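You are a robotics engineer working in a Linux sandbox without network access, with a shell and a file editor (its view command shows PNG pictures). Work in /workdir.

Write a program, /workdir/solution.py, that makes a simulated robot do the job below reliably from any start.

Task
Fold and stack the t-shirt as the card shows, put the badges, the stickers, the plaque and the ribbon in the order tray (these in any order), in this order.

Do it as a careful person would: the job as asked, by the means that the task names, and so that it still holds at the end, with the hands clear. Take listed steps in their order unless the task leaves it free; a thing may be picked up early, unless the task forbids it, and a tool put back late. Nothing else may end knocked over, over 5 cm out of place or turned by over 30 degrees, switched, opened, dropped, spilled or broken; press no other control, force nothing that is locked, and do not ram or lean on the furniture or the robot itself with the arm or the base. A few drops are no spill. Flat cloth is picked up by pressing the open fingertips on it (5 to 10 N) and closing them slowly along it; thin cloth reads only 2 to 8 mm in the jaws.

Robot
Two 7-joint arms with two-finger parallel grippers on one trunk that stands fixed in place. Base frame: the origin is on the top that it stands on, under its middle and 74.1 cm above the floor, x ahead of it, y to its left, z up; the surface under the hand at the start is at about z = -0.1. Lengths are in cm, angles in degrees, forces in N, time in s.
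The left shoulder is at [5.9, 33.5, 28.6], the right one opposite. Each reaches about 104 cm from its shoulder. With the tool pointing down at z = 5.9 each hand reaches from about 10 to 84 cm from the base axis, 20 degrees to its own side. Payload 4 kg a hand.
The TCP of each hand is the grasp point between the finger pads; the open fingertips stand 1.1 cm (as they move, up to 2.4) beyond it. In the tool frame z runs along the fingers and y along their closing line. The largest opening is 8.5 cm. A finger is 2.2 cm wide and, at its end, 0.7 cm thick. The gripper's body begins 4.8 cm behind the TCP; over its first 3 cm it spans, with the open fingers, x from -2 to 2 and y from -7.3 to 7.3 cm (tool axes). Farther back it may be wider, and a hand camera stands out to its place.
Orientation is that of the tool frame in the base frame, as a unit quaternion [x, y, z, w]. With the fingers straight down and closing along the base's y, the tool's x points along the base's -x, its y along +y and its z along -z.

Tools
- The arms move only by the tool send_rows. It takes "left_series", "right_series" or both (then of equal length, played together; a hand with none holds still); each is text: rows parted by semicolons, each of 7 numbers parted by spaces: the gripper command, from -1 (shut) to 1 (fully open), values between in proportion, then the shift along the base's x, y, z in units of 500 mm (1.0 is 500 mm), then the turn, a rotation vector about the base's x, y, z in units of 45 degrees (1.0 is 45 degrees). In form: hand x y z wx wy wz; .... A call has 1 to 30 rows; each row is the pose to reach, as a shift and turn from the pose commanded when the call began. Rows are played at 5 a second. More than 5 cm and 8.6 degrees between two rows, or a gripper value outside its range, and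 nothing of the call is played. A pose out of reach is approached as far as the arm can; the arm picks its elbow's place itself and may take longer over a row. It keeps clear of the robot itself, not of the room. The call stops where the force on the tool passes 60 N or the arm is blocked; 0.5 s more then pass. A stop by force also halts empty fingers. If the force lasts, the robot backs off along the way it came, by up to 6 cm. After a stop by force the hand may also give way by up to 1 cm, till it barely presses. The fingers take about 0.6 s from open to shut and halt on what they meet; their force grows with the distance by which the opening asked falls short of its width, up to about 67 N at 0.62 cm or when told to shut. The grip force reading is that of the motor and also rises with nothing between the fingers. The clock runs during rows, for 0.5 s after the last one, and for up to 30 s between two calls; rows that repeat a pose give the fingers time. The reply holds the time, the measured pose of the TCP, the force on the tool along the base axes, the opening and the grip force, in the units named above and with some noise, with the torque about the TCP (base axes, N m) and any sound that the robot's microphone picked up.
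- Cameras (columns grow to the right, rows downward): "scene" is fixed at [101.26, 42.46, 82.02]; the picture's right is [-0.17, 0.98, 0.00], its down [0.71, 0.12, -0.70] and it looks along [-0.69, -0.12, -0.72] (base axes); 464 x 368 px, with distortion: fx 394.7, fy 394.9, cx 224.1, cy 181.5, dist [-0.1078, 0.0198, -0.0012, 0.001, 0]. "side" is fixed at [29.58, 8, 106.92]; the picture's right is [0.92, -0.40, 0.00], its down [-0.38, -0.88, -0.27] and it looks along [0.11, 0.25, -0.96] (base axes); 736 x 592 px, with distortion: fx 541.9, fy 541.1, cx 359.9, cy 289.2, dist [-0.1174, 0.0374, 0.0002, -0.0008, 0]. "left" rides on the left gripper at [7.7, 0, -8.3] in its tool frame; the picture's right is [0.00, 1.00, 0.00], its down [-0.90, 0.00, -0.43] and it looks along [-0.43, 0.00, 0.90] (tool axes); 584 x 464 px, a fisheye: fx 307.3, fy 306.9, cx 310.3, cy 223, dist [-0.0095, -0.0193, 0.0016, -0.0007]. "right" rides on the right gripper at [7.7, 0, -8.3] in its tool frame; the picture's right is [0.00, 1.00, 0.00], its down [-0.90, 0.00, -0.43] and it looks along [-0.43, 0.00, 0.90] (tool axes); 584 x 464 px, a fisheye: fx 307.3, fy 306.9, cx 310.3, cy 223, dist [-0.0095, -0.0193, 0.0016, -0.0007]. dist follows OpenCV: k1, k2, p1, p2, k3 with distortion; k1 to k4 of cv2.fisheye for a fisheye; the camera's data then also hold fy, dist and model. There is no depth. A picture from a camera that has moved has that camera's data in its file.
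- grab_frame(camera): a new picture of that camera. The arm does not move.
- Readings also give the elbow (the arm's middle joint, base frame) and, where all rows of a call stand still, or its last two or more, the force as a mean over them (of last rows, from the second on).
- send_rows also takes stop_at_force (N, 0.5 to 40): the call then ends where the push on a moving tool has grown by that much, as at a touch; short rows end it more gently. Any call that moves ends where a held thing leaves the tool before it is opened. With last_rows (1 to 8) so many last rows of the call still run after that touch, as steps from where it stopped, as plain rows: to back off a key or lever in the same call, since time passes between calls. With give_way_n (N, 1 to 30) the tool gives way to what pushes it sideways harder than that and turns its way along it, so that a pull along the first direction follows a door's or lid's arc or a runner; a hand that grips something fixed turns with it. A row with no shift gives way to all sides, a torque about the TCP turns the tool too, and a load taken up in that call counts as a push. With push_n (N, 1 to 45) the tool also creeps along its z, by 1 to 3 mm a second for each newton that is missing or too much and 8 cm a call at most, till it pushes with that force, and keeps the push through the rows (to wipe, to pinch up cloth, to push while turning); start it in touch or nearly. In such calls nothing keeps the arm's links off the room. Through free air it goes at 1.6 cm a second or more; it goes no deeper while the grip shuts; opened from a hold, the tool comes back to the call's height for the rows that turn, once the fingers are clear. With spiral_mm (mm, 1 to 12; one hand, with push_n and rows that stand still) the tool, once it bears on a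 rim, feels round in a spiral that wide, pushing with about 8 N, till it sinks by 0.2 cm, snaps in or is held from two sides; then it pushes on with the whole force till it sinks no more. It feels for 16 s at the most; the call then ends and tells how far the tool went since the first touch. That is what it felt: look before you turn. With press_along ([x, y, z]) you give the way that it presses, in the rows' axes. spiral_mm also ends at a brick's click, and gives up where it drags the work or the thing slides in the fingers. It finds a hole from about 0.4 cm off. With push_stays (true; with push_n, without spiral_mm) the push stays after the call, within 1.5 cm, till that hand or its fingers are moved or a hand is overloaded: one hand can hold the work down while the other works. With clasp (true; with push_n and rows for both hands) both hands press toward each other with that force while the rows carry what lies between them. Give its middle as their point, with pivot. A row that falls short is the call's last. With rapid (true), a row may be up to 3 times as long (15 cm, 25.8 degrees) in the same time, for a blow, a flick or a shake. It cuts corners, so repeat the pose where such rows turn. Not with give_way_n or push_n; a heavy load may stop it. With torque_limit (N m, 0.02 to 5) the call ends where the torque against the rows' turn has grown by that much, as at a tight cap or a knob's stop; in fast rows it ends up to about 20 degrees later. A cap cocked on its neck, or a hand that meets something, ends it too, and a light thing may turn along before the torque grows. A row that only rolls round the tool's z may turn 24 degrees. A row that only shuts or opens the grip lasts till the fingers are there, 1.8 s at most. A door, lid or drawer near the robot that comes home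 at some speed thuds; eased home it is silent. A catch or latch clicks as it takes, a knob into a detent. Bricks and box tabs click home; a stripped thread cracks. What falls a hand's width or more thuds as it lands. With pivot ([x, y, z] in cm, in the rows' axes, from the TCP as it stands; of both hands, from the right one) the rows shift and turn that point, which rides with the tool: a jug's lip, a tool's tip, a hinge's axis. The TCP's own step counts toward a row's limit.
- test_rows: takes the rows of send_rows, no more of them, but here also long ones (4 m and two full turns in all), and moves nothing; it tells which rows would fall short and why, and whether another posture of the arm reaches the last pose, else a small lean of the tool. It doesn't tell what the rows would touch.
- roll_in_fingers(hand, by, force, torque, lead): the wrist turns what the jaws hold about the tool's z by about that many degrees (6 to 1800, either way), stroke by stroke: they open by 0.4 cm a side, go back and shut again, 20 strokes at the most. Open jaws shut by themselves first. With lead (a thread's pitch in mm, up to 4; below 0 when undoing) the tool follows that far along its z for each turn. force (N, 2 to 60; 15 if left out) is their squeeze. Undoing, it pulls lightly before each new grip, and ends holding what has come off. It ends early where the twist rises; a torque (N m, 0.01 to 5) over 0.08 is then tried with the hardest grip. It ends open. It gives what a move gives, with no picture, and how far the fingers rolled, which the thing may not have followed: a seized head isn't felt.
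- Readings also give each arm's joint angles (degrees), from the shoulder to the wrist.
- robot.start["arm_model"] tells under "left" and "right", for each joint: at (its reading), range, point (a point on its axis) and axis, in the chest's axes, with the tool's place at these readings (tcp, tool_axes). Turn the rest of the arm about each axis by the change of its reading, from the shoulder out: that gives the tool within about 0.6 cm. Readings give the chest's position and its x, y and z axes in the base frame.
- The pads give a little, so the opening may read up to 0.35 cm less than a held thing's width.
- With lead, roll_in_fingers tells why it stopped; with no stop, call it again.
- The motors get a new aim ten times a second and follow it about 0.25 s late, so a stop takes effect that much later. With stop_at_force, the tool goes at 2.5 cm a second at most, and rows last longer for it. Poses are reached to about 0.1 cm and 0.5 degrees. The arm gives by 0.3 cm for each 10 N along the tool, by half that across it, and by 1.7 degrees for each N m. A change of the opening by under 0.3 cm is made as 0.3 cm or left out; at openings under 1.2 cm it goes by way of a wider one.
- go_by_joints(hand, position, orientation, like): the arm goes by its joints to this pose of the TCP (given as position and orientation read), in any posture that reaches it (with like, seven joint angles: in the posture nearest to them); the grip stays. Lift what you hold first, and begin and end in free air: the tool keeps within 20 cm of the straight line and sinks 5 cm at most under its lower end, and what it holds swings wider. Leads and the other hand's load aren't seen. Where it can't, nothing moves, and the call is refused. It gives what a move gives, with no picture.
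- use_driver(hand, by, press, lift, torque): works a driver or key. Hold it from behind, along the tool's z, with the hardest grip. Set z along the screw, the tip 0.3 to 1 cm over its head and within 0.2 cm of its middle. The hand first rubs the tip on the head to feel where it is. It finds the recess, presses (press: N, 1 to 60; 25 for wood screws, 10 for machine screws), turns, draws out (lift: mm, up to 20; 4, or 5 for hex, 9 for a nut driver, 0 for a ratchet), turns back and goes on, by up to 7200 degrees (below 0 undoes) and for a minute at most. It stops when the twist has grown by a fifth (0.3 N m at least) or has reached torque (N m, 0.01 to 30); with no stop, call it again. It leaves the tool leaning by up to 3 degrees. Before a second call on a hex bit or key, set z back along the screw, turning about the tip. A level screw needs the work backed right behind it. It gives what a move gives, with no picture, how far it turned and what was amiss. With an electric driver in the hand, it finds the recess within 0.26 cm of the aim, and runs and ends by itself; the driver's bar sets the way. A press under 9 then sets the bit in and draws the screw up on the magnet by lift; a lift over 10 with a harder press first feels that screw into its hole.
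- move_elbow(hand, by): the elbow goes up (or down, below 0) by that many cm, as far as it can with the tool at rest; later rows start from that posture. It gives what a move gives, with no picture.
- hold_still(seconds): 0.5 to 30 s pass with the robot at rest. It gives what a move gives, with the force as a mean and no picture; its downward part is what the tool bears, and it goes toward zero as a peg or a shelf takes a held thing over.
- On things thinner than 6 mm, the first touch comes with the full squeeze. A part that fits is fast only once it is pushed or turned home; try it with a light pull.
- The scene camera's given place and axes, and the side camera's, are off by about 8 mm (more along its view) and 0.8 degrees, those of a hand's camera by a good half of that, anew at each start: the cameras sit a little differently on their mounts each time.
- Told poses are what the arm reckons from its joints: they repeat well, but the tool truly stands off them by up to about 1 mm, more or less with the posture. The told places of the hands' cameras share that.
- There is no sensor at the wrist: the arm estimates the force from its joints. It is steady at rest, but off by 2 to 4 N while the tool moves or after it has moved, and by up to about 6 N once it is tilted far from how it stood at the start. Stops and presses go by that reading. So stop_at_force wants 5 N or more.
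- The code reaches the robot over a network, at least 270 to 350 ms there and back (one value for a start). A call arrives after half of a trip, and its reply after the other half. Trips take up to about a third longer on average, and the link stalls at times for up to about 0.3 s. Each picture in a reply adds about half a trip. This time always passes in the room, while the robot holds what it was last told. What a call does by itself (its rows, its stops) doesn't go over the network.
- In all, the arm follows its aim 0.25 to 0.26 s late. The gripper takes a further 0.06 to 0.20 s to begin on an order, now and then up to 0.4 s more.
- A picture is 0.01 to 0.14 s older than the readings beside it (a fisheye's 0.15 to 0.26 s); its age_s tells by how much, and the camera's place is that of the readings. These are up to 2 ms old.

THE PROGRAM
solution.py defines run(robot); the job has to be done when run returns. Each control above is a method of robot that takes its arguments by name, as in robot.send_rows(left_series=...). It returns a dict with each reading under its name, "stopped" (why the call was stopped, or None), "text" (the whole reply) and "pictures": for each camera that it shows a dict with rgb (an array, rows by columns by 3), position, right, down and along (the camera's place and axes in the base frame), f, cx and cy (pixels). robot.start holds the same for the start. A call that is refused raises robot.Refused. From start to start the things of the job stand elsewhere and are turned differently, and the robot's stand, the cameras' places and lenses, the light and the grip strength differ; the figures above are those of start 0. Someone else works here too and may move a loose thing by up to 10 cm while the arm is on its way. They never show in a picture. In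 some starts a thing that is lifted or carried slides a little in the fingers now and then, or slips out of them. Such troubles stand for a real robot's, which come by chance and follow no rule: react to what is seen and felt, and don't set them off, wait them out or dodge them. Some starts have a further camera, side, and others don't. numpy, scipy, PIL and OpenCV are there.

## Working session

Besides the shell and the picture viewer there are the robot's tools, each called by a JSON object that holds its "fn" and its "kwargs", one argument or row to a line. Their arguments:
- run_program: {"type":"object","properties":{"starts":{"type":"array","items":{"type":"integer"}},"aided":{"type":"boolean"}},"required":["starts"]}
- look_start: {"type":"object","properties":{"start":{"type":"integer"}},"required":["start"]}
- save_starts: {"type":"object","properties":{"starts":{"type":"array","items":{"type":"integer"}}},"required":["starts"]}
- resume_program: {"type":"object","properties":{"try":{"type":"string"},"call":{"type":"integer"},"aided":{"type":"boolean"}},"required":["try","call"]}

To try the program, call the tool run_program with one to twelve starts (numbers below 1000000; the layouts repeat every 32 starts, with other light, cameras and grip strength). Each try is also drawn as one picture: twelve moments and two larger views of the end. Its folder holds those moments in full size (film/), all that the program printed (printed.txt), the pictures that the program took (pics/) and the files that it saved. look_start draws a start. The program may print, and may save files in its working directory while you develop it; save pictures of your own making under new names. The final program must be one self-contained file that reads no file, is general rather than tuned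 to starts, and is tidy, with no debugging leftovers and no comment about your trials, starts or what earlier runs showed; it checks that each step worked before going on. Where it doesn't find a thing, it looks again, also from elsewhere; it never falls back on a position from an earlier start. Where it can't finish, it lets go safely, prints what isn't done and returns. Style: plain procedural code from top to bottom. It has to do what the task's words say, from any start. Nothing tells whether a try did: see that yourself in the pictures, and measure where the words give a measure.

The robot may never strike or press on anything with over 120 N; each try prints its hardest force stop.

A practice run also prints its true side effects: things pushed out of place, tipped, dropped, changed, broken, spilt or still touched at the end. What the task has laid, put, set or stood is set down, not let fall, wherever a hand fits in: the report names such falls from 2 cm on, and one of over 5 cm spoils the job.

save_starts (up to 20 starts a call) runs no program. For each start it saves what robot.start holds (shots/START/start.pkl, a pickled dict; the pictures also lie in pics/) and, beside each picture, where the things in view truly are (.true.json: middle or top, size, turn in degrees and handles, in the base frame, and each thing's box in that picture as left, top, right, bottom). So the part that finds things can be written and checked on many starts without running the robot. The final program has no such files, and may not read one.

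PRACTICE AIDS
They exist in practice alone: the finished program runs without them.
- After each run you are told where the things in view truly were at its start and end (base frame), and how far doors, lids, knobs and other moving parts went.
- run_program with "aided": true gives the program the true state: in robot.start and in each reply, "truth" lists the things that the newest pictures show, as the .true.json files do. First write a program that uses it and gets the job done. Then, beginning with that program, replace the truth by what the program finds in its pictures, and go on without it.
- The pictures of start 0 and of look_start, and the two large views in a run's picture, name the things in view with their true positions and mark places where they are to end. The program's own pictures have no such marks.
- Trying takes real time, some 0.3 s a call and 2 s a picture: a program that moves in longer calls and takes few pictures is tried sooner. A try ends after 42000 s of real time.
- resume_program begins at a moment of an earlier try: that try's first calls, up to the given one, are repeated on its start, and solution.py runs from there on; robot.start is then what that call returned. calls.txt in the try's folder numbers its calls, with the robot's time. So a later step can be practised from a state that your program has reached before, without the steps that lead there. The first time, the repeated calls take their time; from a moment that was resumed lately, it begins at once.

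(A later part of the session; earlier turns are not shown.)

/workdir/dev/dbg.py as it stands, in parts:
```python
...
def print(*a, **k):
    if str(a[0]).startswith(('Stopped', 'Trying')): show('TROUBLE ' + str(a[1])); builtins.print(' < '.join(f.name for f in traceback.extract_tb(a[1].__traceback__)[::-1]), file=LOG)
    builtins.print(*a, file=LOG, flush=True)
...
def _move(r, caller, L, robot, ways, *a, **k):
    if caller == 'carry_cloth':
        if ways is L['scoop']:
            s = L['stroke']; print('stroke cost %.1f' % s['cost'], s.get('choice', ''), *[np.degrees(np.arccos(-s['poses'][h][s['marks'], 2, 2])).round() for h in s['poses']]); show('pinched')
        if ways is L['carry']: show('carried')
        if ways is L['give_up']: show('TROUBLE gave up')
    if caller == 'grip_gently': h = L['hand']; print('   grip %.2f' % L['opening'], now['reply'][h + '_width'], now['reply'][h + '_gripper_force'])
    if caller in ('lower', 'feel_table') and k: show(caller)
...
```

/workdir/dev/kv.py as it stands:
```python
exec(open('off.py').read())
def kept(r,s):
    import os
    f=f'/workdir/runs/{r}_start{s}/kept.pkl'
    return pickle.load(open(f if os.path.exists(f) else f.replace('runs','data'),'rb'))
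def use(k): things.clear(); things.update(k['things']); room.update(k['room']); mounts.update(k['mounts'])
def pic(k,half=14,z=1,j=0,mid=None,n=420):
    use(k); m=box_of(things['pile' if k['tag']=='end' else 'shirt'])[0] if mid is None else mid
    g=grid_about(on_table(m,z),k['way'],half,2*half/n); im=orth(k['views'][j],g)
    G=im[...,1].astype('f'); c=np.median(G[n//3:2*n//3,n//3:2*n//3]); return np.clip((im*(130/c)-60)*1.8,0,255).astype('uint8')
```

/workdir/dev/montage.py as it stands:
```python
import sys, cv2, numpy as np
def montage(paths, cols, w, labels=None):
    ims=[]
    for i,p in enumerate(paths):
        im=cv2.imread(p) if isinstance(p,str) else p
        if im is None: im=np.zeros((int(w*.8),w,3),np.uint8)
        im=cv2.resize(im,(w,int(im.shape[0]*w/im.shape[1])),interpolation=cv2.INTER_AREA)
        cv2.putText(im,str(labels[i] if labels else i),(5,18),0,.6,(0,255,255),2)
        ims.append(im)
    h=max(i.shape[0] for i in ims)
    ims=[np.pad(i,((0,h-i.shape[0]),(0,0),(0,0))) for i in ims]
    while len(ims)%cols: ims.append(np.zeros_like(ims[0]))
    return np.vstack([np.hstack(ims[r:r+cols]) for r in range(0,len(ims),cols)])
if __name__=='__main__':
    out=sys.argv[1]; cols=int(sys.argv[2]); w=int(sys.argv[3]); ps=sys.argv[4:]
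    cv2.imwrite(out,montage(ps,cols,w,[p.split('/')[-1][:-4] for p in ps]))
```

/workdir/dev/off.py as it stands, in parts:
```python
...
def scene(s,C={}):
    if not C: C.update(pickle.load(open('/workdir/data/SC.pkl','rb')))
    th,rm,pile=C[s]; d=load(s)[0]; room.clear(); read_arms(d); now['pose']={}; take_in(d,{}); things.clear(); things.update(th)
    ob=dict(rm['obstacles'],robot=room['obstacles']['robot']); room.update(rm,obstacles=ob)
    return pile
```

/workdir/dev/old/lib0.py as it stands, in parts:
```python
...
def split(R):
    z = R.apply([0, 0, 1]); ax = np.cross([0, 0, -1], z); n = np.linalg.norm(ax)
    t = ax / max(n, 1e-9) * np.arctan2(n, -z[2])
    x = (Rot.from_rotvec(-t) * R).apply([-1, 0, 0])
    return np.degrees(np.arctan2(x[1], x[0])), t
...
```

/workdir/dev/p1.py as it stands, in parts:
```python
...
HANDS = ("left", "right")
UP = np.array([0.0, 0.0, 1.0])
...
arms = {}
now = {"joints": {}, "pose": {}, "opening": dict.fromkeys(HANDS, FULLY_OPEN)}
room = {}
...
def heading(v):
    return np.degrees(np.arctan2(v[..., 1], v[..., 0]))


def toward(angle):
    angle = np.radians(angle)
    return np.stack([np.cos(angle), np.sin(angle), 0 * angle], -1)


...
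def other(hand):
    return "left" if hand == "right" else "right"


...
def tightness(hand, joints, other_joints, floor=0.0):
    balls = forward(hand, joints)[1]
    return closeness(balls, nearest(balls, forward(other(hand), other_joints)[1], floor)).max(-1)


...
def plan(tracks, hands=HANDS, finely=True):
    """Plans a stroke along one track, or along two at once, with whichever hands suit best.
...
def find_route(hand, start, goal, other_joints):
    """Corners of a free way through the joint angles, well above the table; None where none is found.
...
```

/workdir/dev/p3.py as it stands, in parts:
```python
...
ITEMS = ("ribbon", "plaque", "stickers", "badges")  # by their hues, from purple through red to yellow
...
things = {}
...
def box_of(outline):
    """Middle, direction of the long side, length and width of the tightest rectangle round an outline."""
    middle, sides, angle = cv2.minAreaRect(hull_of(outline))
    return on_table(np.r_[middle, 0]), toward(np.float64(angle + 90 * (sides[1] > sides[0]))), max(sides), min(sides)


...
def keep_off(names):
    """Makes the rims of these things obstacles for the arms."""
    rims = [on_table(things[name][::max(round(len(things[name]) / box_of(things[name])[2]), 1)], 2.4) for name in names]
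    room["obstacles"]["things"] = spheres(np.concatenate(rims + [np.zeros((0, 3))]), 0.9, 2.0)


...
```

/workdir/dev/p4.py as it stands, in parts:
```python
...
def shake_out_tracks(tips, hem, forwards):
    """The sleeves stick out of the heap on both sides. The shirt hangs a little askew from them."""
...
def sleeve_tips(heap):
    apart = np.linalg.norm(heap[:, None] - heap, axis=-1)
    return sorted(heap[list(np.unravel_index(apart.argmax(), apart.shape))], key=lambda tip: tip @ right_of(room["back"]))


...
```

View /workdir/dev/a.png

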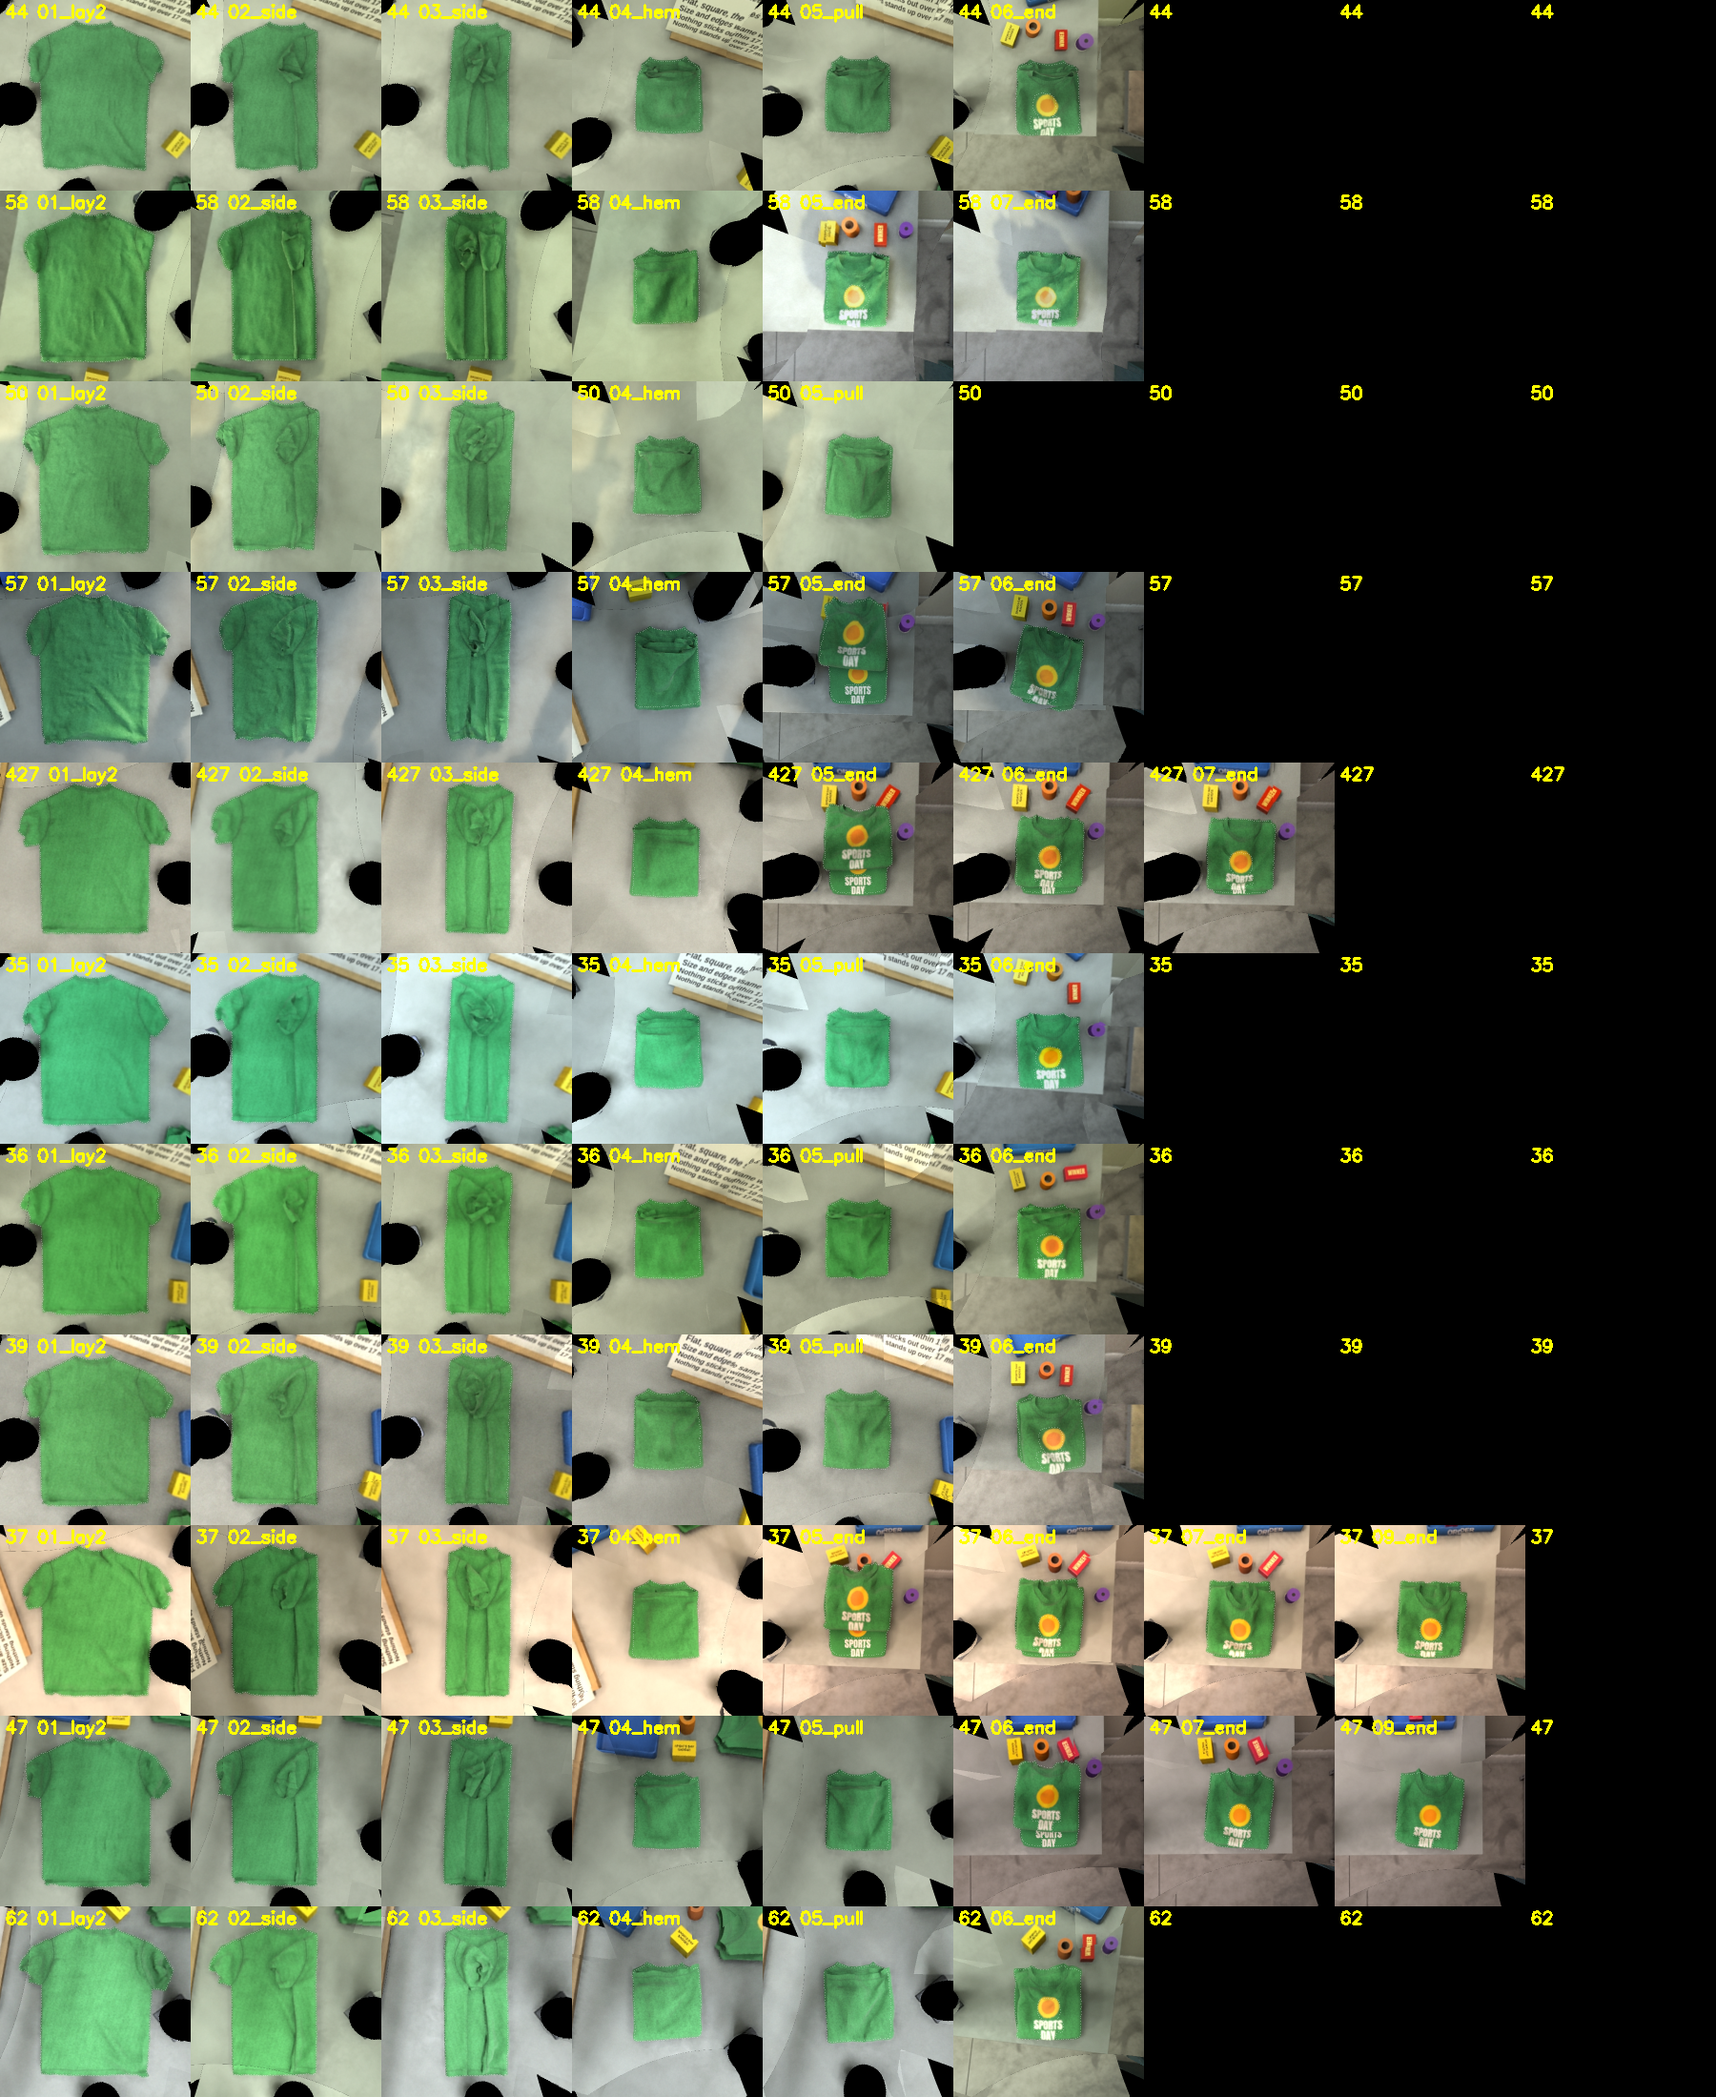

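```bash
cd /workdir/dev && export OMP_NUM_THREADS=1 OPENBLAS_NUM_THREADS=1; grep -A3 -m1 HOOK ../runs/025_start35/log.txt | tail -2 | cut -c1-200;  grep -h -A3 HOOK ../runs/025_start*/log.txt | grep Error | sort | uniq -c; grep -o "'length.*" ../runs/025*/log.txt | sed 's/np.float64//g; s/.*start//; s/\([0-9]\.[0-9]\)[0-9]*/\1/g'; python3 ev.py 025 | cut -c1-175
```

```text
  File "solution.py", line 1393, in _move
    if ways is L['scoop']:
35/log.txt:'length': (21.6), 'width': (18.3), 'height': 3.7, 'short': 0}
36/log.txt:'length': (21.6), 'width': (18.3), 'height': 3.7, 'short': 0}
37/log.txt:'length': (21.6), 'width': (18.2), 'height': 3.7, 'short': 0}
39/log.txt:'length': (21.5), 'width': (18.2), 'height': 3.7, 'short': 0}
427/log.txt:'length': (21.5), 'width': (18.3), 'height': 3.7, 'short': 7}
44/log.txt:'length': (21.4), 'width': (18.2), 'height': 3.7, 'short': 0}
47/log.txt:'length': (21.7), 'width': (18.3), 'height': 3.7, 'short': 0}
50/log.txt:'length': (21.7), 'width': (18.1), 'height': 3.7, 'short': 3}
57/log.txt:'length': (21.6), 'width': (18.2), 'height': 3.7, 'short': 9}
58/log.txt:'length': (21.4), 'width': (18.2), 'height': 3.7, 'short': 0}
59/log.txt:'length': (21.6), 'width': (18.3), 'height': 3.7, 'short': 0}
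62/log.txt:'length': (21.6), 'width': (18.3), 'height': 3.7, 'short': 0}
35 corners (0.1,-8.5) (0.4,9.6) (19.6,8.9) (19.6,-9.6) neck (20.6,-0.0) hem (19.5,-3.1) (19.5,2.6) top 7.7 | pile (-0.4,-6.6) (-0.4,7.4) (19.8,9.5) (19.7,-9.0) 4.2
36 corners (0.6,-8.8) (0.4,9.6) (19.7,8.8) (19.3,-8.7) neck (17.0,0.5) hem (19.4,-3.6) (19.8,3.8) top 8.3 | pile (-0.5,-6.6) (-0.4,7.2) (19.7,9.5) (19.7,-9.0) 4.1
37 corners (1.7,-9.6) (0.8,8.6) (21.9,8.8) (22.8,-9.0) neck (19.2,1.7) hem (22.2,-2.7) (21.1,2.9) top 7.0 | pile (-0.4,-6.7) (-0.6,7.1) (19.5,9.5) (19.8,-8.9) 4.1
39 corners (0.3,-6.1) (0.3,9.7) (19.6,9.2) (18.9,-9.6) neck (19.8,0.2) hem (19.1,-3.6) (19.2,3.6) top 8.5 | pile (-0.4,-6.7) (-0.6,7.2) (19.6,9.6) (19.7,-9.0) 4.1
44 corners (0.3,-8.8) (0.4,8.8) (18.2,7.8) (18.9,-8.9) neck (16.0,-0.0) hem (19.7,-4.3) (18.5,3.3) top 9.3 | pile (-0.5,-6.6) (-0.5,7.2) (19.6,9.5) (19.7,-9.0) 4.1
47 corners (0.1,7.9) (19.8,10.0) (22.1,-8.4) (2.7,-10.0) neck (21.0,1.7) hem (21.5,-3.0) (20.1,3.7) top 6.8 | pile (-0.2,-6.4) (-0.2,7.4) (20.0,9.6) (19.9,-9.0) 4.2
57 corners (-0.2,6.8) (18.9,10.4) (23.4,-6.9) (3.2,-9.9) neck (19.5,1.3) hem (22.6,-1.4) (18.1,4.4) top 8.2 | pile (-0.4,-6.5) (-0.4,7.4) (19.7,9.6) (19.7,-8.8) 4.0
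58 corners (-0.4,8.3) (19.5,9.6) (20.8,-8.5) (0.7,-9.1) neck (19.2,0.1) hem (20.4,-3.4) (19.5,3.8) top 7.1 | pile (-0.6,-6.4) (-0.6,7.4) (19.5,9.6) (19.5,-8.9) 4.0
62 corners (0.7,-9.4) (0.4,9.1) (20.2,9.2) (20.4,-10.0) neck (20.3,-0.0) hem (20.5,-5.1) (19.6,2.7) top 7.5 | pile (-0.5,-6.6) (-0.6,7.3) (19.6,9.6) (19.7,-9.0) 4.1
427 corners (2.1,-9.1) (2.1,9.1) (22.0,9.7) (22.8,-8.5) neck (21.1,1.2) hem (22.1,-3.0) (21.9,3.8) top 7.7 | pile (-0.5,-6.5) (-0.4,7.4) (19.7,9.5) (19.6,-8.9) 4.1
```

View /workdir/dev/a.png

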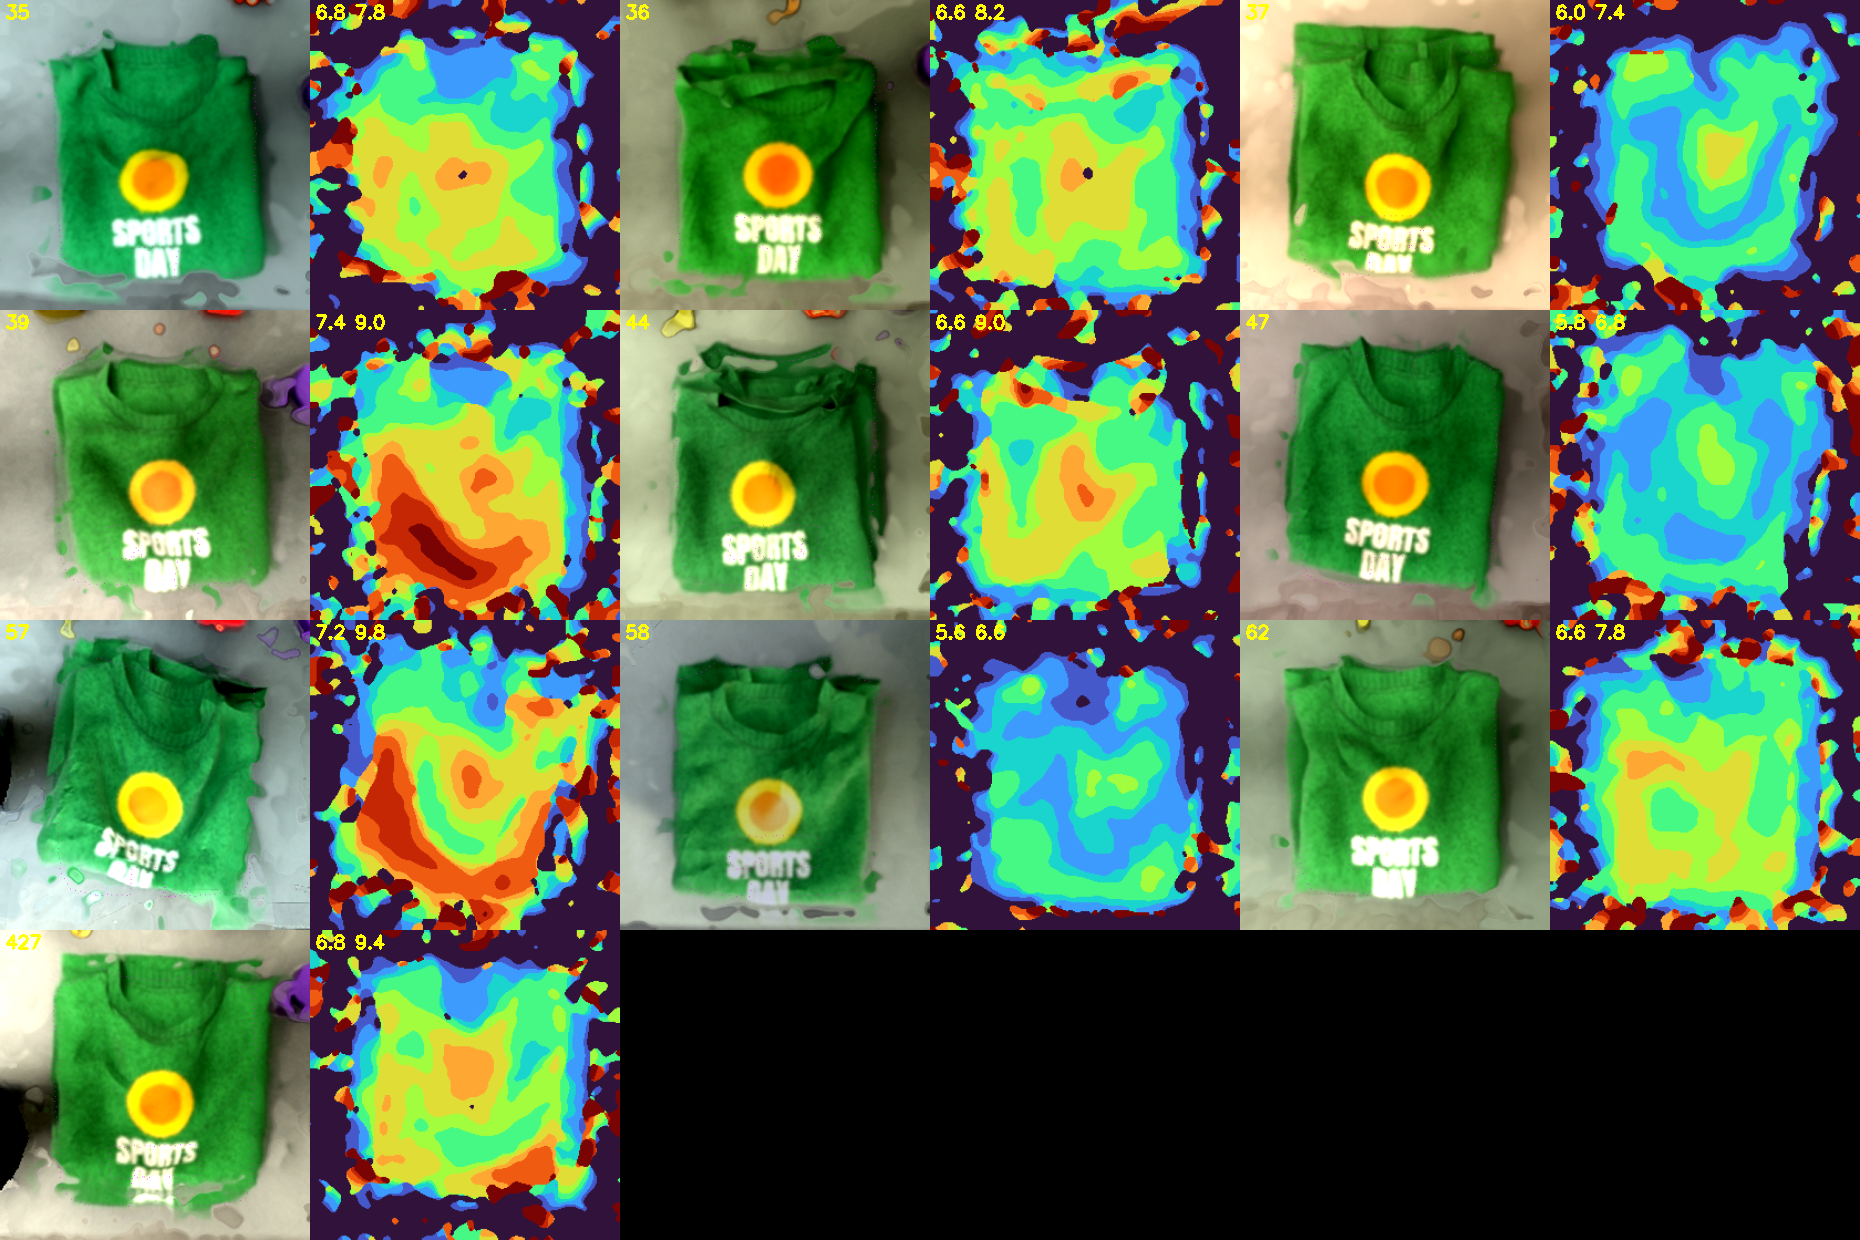

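```bash
cd /workdir/dev && export OMP_NUM_THREADS=1 OPENBLAS_NUM_THREADS=1; sed -i "s/if caller == 'carry_cloth':/if caller == 'carry_cloth' and 'scoop' in L:/" dbg.py; cat > t43.py <<'E'
import sys,re,glob
r=sys.argv[1]
for s in sys.argv[2:] or sorted((d.split('start')[-1] for d in glob.glob(f'/workdir/runs/{r}_start*')),key=int):
    L=open(f'/workdir/runs/{r}_start{s}/log.txt').read().split('\n')
    for i,l in enumerate(L):
        if 'left behind' in l:
            w=lambda l:'/'.join(re.findall(r' w([\d.]+)',l)); f=lambda l:'/'.join(re.findall(r'Fz([-\d.]+)',l))
            t=[re.findall(r'\d+',x) for x in re.findall(r'\[.*?\]',L[i-2])]
            print(s,L[i-2][7:16],'tilt',[(x[2],)+tuple(x[-4:-1]) for x in [list(map(int,y)) for y in t]],'w',w(L[i-1]),w(l),w(L[i+1]),'Fz',f(L[i+1]),'True' in l)
E
python3 t43.py 025; python3 t43.py 023 2>/dev/null | head -3; cat > t44.py <<'E'
__name__='x'; exec(open('st.py').read())
r=sys.argv[1]; ims=[];L=[]
for s in sys.argv[2:]:
    K=kept(r,s); i=[j for j,k in enumerate(K) if k['tag']=='end'][0]
    ims.append(pic(K[i-1],15,2,0,n=300)); L.append(s)
    for h in 'lr': ims.append(cv2.imread(sorted(glob.glob(f'/workdir/runs/{r}_start{s}/{h}_lift*.png'))[-1])[:,60:524]); L.append(h)
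    k=K[i]; ims.append(pic(k,15,6,0,mid=k['at']+25*k['way'],n=300)); L.append('')
    ims.append(pic(k,15,6,2,mid=k['at']+25*k['way'],n=300)); L.append('')
cv2.imwrite('a.png',montage(ims,5,330,L))
E
python3 t44.py 025 37 47 36 44
```

```text
35 cost 2.0  tilt [(19, 58, 58, 48), (20, 38, 41, 38)] w 0.64/0.72 0.6/0.68 0.6/0.68 Fz -0.9/-0.6 False
36 cost 2.2  tilt [(19, 56, 48, 49), (20, 38, 44, 36)] w 0.77/0.73 0.77/0.73 0.66/0.66 Fz 2.0/0.2 False
37 cost 1.0  tilt [(18, 38, 37, 35), (18, 43, 45, 40)] w 0.78/0.81 0.78/0.81 0.78/0.78 Fz -1.0/2.6 False
39 cost 2.1  tilt [(19, 53, 46, 48), (20, 41, 46, 40)] w 0.71/0.84 0.71/0.8 0.71/0.76 Fz -1.0/3.1 False
44 cost 2.1  tilt [(19, 57, 54, 49), (20, 39, 42, 39)] w 0.8/0.76 0.76/0.76 0.67/0.67 Fz -1.4/-0.3 False
47 cost 1.6  tilt [(18, 43, 44, 42), (18, 44, 44, 39)] w 0.68/0.72 0.68/0.72 0.65/0.68 Fz 1.7/-1.7 False
50 cost 10.0 tilt [(20, 47, 46, 42), (20, 42, 44, 43)] w 0.68/0.68 0.68/0.65 0.68/0.61 Fz -1.3/0.1 False
57 cost 30.5 tilt [(17, 38, 37, 34), (27, 46, 49, 45)] w 0.72/0.51 0.72/0.51 0.67/0.45 Fz -1.4/1.5 False
58 cost 4.9  tilt [(19, 27, 31, 28), (20, 41, 41, 38)] w 0.67/0.75 0.67/0.75 0.64/0.72 Fz 0.9/-1.0 False
62 cost 1.7  tilt [(18, 44, 43, 40), (18, 45, 48, 41)] w 0.56/0.68 0.56/0.64 0.52/0.64 Fz 0.9/1.9 False
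427 cost 8.6  tilt [(17, 38, 38, 35), (21, 46, 47, 45)] w 0.59/0.71 0.59/0.68 0.59/0.65 Fz -1.3/-0.4 False
```

View /workdir/dev/a.png

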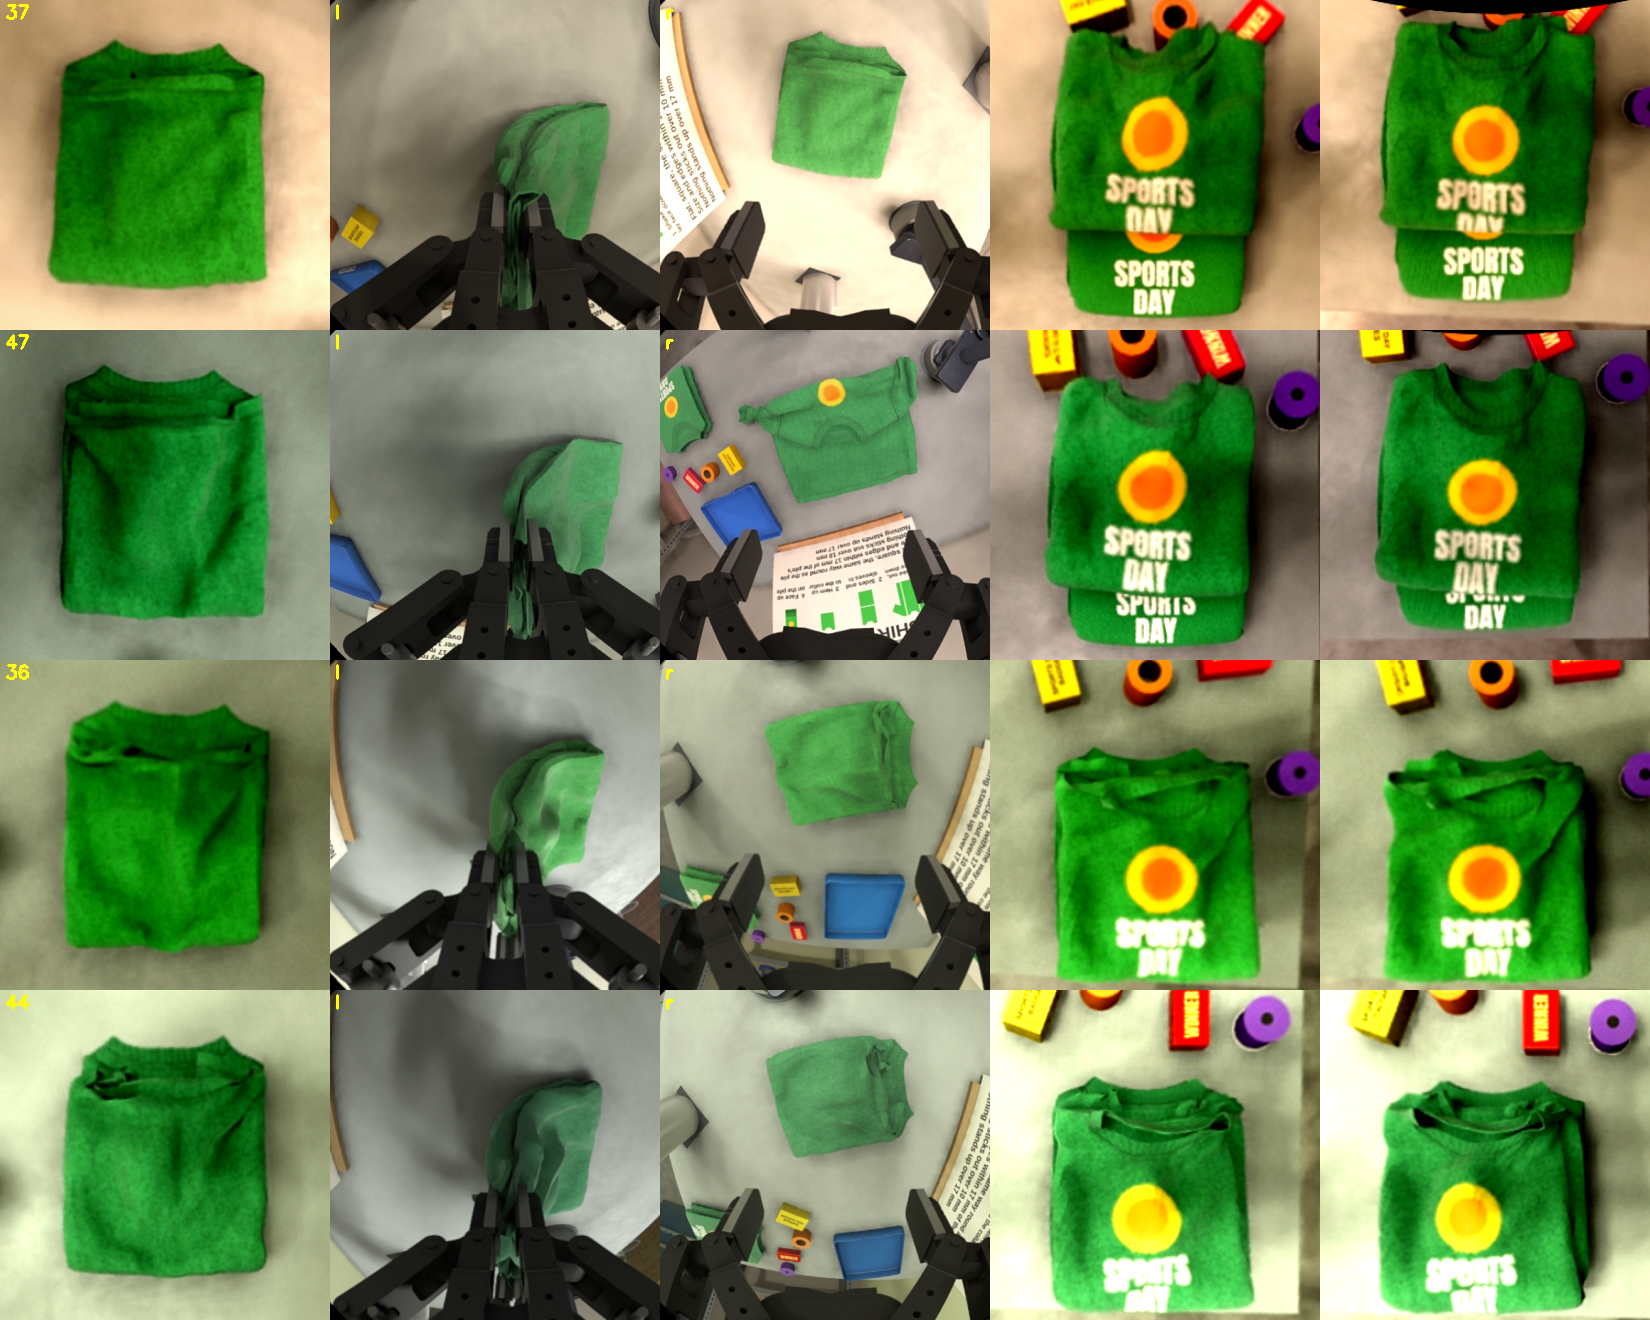

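```bash
cd /workdir/dev && export OMP_NUM_THREADS=1 OPENBLAS_NUM_THREADS=1; grep -vE 'HOOK|File|if ways|\^|~|KeyError|^$' ../runs/025_start59/log.txt | cut -c1-190 | head -12; tail -5 ../runs/025_start59/calls.txt | cut -c1-200; grep -h ' pat ' ../runs/025_start{37,58}/log.txt | sed 's/.*pat//; s/w8[.0-9]* g[0-9.]*//g' | cut -c1-100; cat > t45.py <<'E'
exec(open('kv.py').read()); import re
pile=scene(27); keep_off(ITEMS+('tray','pile'))
L=open('/workdir/runs/025_start59/log.txt').read(); m=re.findall(r'place \[(.*?)\] ([\d.]+)',L)[-1]
at=np.array(m[0].split(),float); way=toward(heading(room['back'])+float(m[1]))
now['joints']=dict(left=np.array([-126.,-8.1,3.5,100.1,0.3,87.9,-120.5]),right=np.array([-45.2,8.9,-12.6,105.,4.1,66.9,161.7]))
st=plan(shake_out_tracks(sleeve_tips(things['shirt']),at,way)); G={h:st['joints'][h][0] for h in HANDS}; print(st['cost'],G)
for h in HANDS:
    print(h,tightness(h,now['joints'][h],now['joints'][other(h)],11.5).round(2),tightness(h,G[h],G[other(h)],11.5).round(2),tightness(h,G[h],now['joints'][other(h)],11.5).round(2))
    for o in (now['joints'],G): t=time.time(); r=find_route(h,now['joints'][h],G[h],o[other(h)]); print(r and len(r),round(time.time()-t,1))
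E
python3 t45.py
```

```text
[74s t=60.8] feel_table l: [-10.3  52.7  35.8] Fz1.1 w8.53 g0.1 r: [19.9  9.2 -0.7] Fz1.1 w0.0 g28.7 stopped in row 21 (right hand): the force on the tool changed by as mu
{'fold': array([ 27.8, -62.1,  -0.7]), 'forwards': array([0.6, 0.8, 0. ]), 'length': np.float64(21.643784070294913), 'width': np.float64(18.38686598219971), 'height': 3.7, 'short': 0}
place [ 4.8 -2.6 -0.7] 280.0 392s
place [32.8 -1.6 -0.7] 180.0 417s
[457s t=111.6] TROUBLE there is no free way for the arms l: [-10.3  52.7  35.8] Fz1.1 w3.36 g0.1 r: [ 34.1 -53.3  24.3] Fz0.3 w3.36 g0.1 
[-126.    -8.1    3.5  100.1    0.3   87.9 -120.5] [-45.2   8.9 -12.6 105.    4.1  66.9 161.7] []
travel < get_ready < carry_cloth < work_cloth < shake_out < lay_out < run
Stopped: there is no free way for the arms
Not done: folding the t-shirt, stacking it neatly, filling the order tray
Traceback (most recent call last):
33 79.6 s send_rows
34 79.9 s grab_frame
35 111.6 s send_rows
36 124.5 s send_rows
37 126.5 s send_rows
 l: [40.4  4.9 21.5] Fz-2.3  r: [ 24.5 -53.8   2.7] Fz4.9  
 l: [40.4  4.9 21.5] Fz-2.3  r: [ 27.5 -56.9   2.7] Fz2.8  
 l: [40.4  4.9 21.5] Fz-2.4  r: [ 31.2 -53.5   2.8] Fz1.3  
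 l: [40.4  4.9 21.5] Fz-2.4  r: [ 28.1 -50.3   2.7] Fz2.9  
 l: [40.4  4.9 21.5] Fz-2.3  r: [ 31.7 -46.8   2.7] Fz2.3  
 l: [40.4  4.9 21.5] Fz-2.3  r: [ 34.7 -50.    2.7] Fz1.6  
 l: [62.7 23.7  2.4] Fz1.7  r: [40.5 -4.9 21.5] Fz-0.8  
 l: [65.6 27.2  2.3] Fz4.1  r: [40.5 -4.9 21.5] Fz-0.8  
 l: [61.6 30.3  2.3] Fz1.5  r: [40.5 -4.9 21.5] Fz-0.8  
 l: [58.9 26.9  2.3] Fz5.5  r: [40.5 -4.9 21.5] Fz-1.0  
 l: [55.  30.1  2.3] Fz3.5  r: [40.5 -4.9 21.5] Fz-0.9  
 l: [57.8 33.5  2.3] Fz3.8  r: [40.5 -4.9 21.5] Fz-1.0  
0.32066751889647493 {'left': array([ 77.8,  27.6,  -0.6, 100.2,   0.4,  51.8,   0.7]), 'right': array([ 35.4,  21.6,  -8.7, 110.8,   4.9,  47.1,  53.6])}
left 0.0 0.0 0.0
None 2.7
None 2.7
right 0.0 0.0 0.0
1 0.0
1 0.0
```

```bash
cd /workdir/dev && export OMP_NUM_THREADS=1 OPENBLAS_NUM_THREADS=1; cat > t46.py <<'E'
exec(open('kv.py').read())
for s in range(32):
    try: pile=scene(s)
    except Exception: continue
    W=room['obstacles']['wall'][0]
    d={h:np.linalg.norm(arms[h]['foot']+30*UP-W[:3])-W[3] for h in HANDS}; h=min(d,key=d.get)
    if d[h]<27: print(s,h,'%.0f'%d[h],'wall bearing %.0f'%heading(room['back']),'tip bearing %.0f'%heading(now['pose'][h][:3,3]-arms[h]['foot']),now['joints'][h].round())
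E
python3 t46.py; python3 - <<'E'
import cv2,glob
from montage import montage
fs=sorted(glob.glob('/workdir/runs/025_start59/film/*.png')); print(len(fs),fs[-3:])
cv2.imwrite('a.png',montage([cv2.imread(f) for f in fs[0:12:2]],3,450,['']*6))
E
```

```text
0 left 22 wall bearing 131 tip bearing 33 [ -11.    5.   25.   95.   -2.   80. -144.]
1 left 14 wall bearing 51 tip bearing -43 [ 43.  34.  -0.  48.   0.  98. 137.]
3 left 23 wall bearing 44 tip bearing -40 [ 39.  30.  -1.  56.   1.  94. 140.]
4 left 20 wall bearing 50 tip bearing -46 [ 47.  37.   3.  48.  -2.  95. 135.]
5 left 25 wall bearing 42 tip bearing -44 [ 44.  35.   1.  47.  -1.  99. 137.]
6 left 26 wall bearing 40 tip bearing -42 [ 41.  33.  -3.  50.   2.  97. 137.]
7 left 23 wall bearing 42 tip bearing -46 [ 47.  37.   3.  49.  -2.  94. 135.]
8 left 13 wall bearing 48 tip bearing -40 [ 39.  30.  -2.  55.   1.  95. 139.]
9 left 24 wall bearing 43 tip bearing -46 [ 46.  37.   2.  42.  -1. 101. 135.]
10 left 27 wall bearing 39 tip bearing -40 [ 40.  30.  -0.  54.   0.  96. 140.]
12 left 22 wall bearing 46 tip bearing -40 [ 40.  30.  -0.  56.   0.  94. 140.]
14 left 18 wall bearing 46 tip bearing -43 [ 43.  34.  -0.  48.   0.  98. 137.]
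15 left 19 wall bearing 52 tip bearing -43 [ 42.  34.  -2.  49.   1.  98. 136.]
16 left 22 wall bearing 43 tip bearing -42 [ 41.  32.  -1.  51.   0.  97. 138.]
19 left 24 wall bearing 44 tip bearing -46 [ 48.  38.   5.  42.  -3. 100. 135.]
20 left 21 wall bearing 47 tip bearing -40 [ 36.  30.  -8.  56.   4.  95. 138.]
21 left 16 wall bearing 52 tip bearing -43 [ 45.  34.   4.  50.  -2.  97. 138.]
23 left 20 wall bearing 45 tip bearing -40 [ 36.  30.  -9.  55.   4.  95. 137.]
24 left 26 wall bearing 43 tip bearing -42 [ 42.  32.   0.  52.  -0.  96. 138.]
26 left 20 wall bearing 140 tip bearing 29 [   1.   14.   38.   96.   -9.   74. -142.]
27 left 16 wall bearing 50 tip bearing -45 [ 45.  36.   0.  45.  -0.  99. 135.]
28 left 21 wall bearing 42 tip bearing -45 [ 33.  39. -32.  44.  20. 100. 125.]
31 left 17 wall bearing 49 tip bearing -45 [ 45.  37.   0.  43.  -0. 100. 135.]
12 ['/workdir/runs/025_start59/film/09_112s.png', '/workdir/runs/025_start59/film/10_124s.png', '/workdir/runs/025_start59/film/11_127s.png']
```

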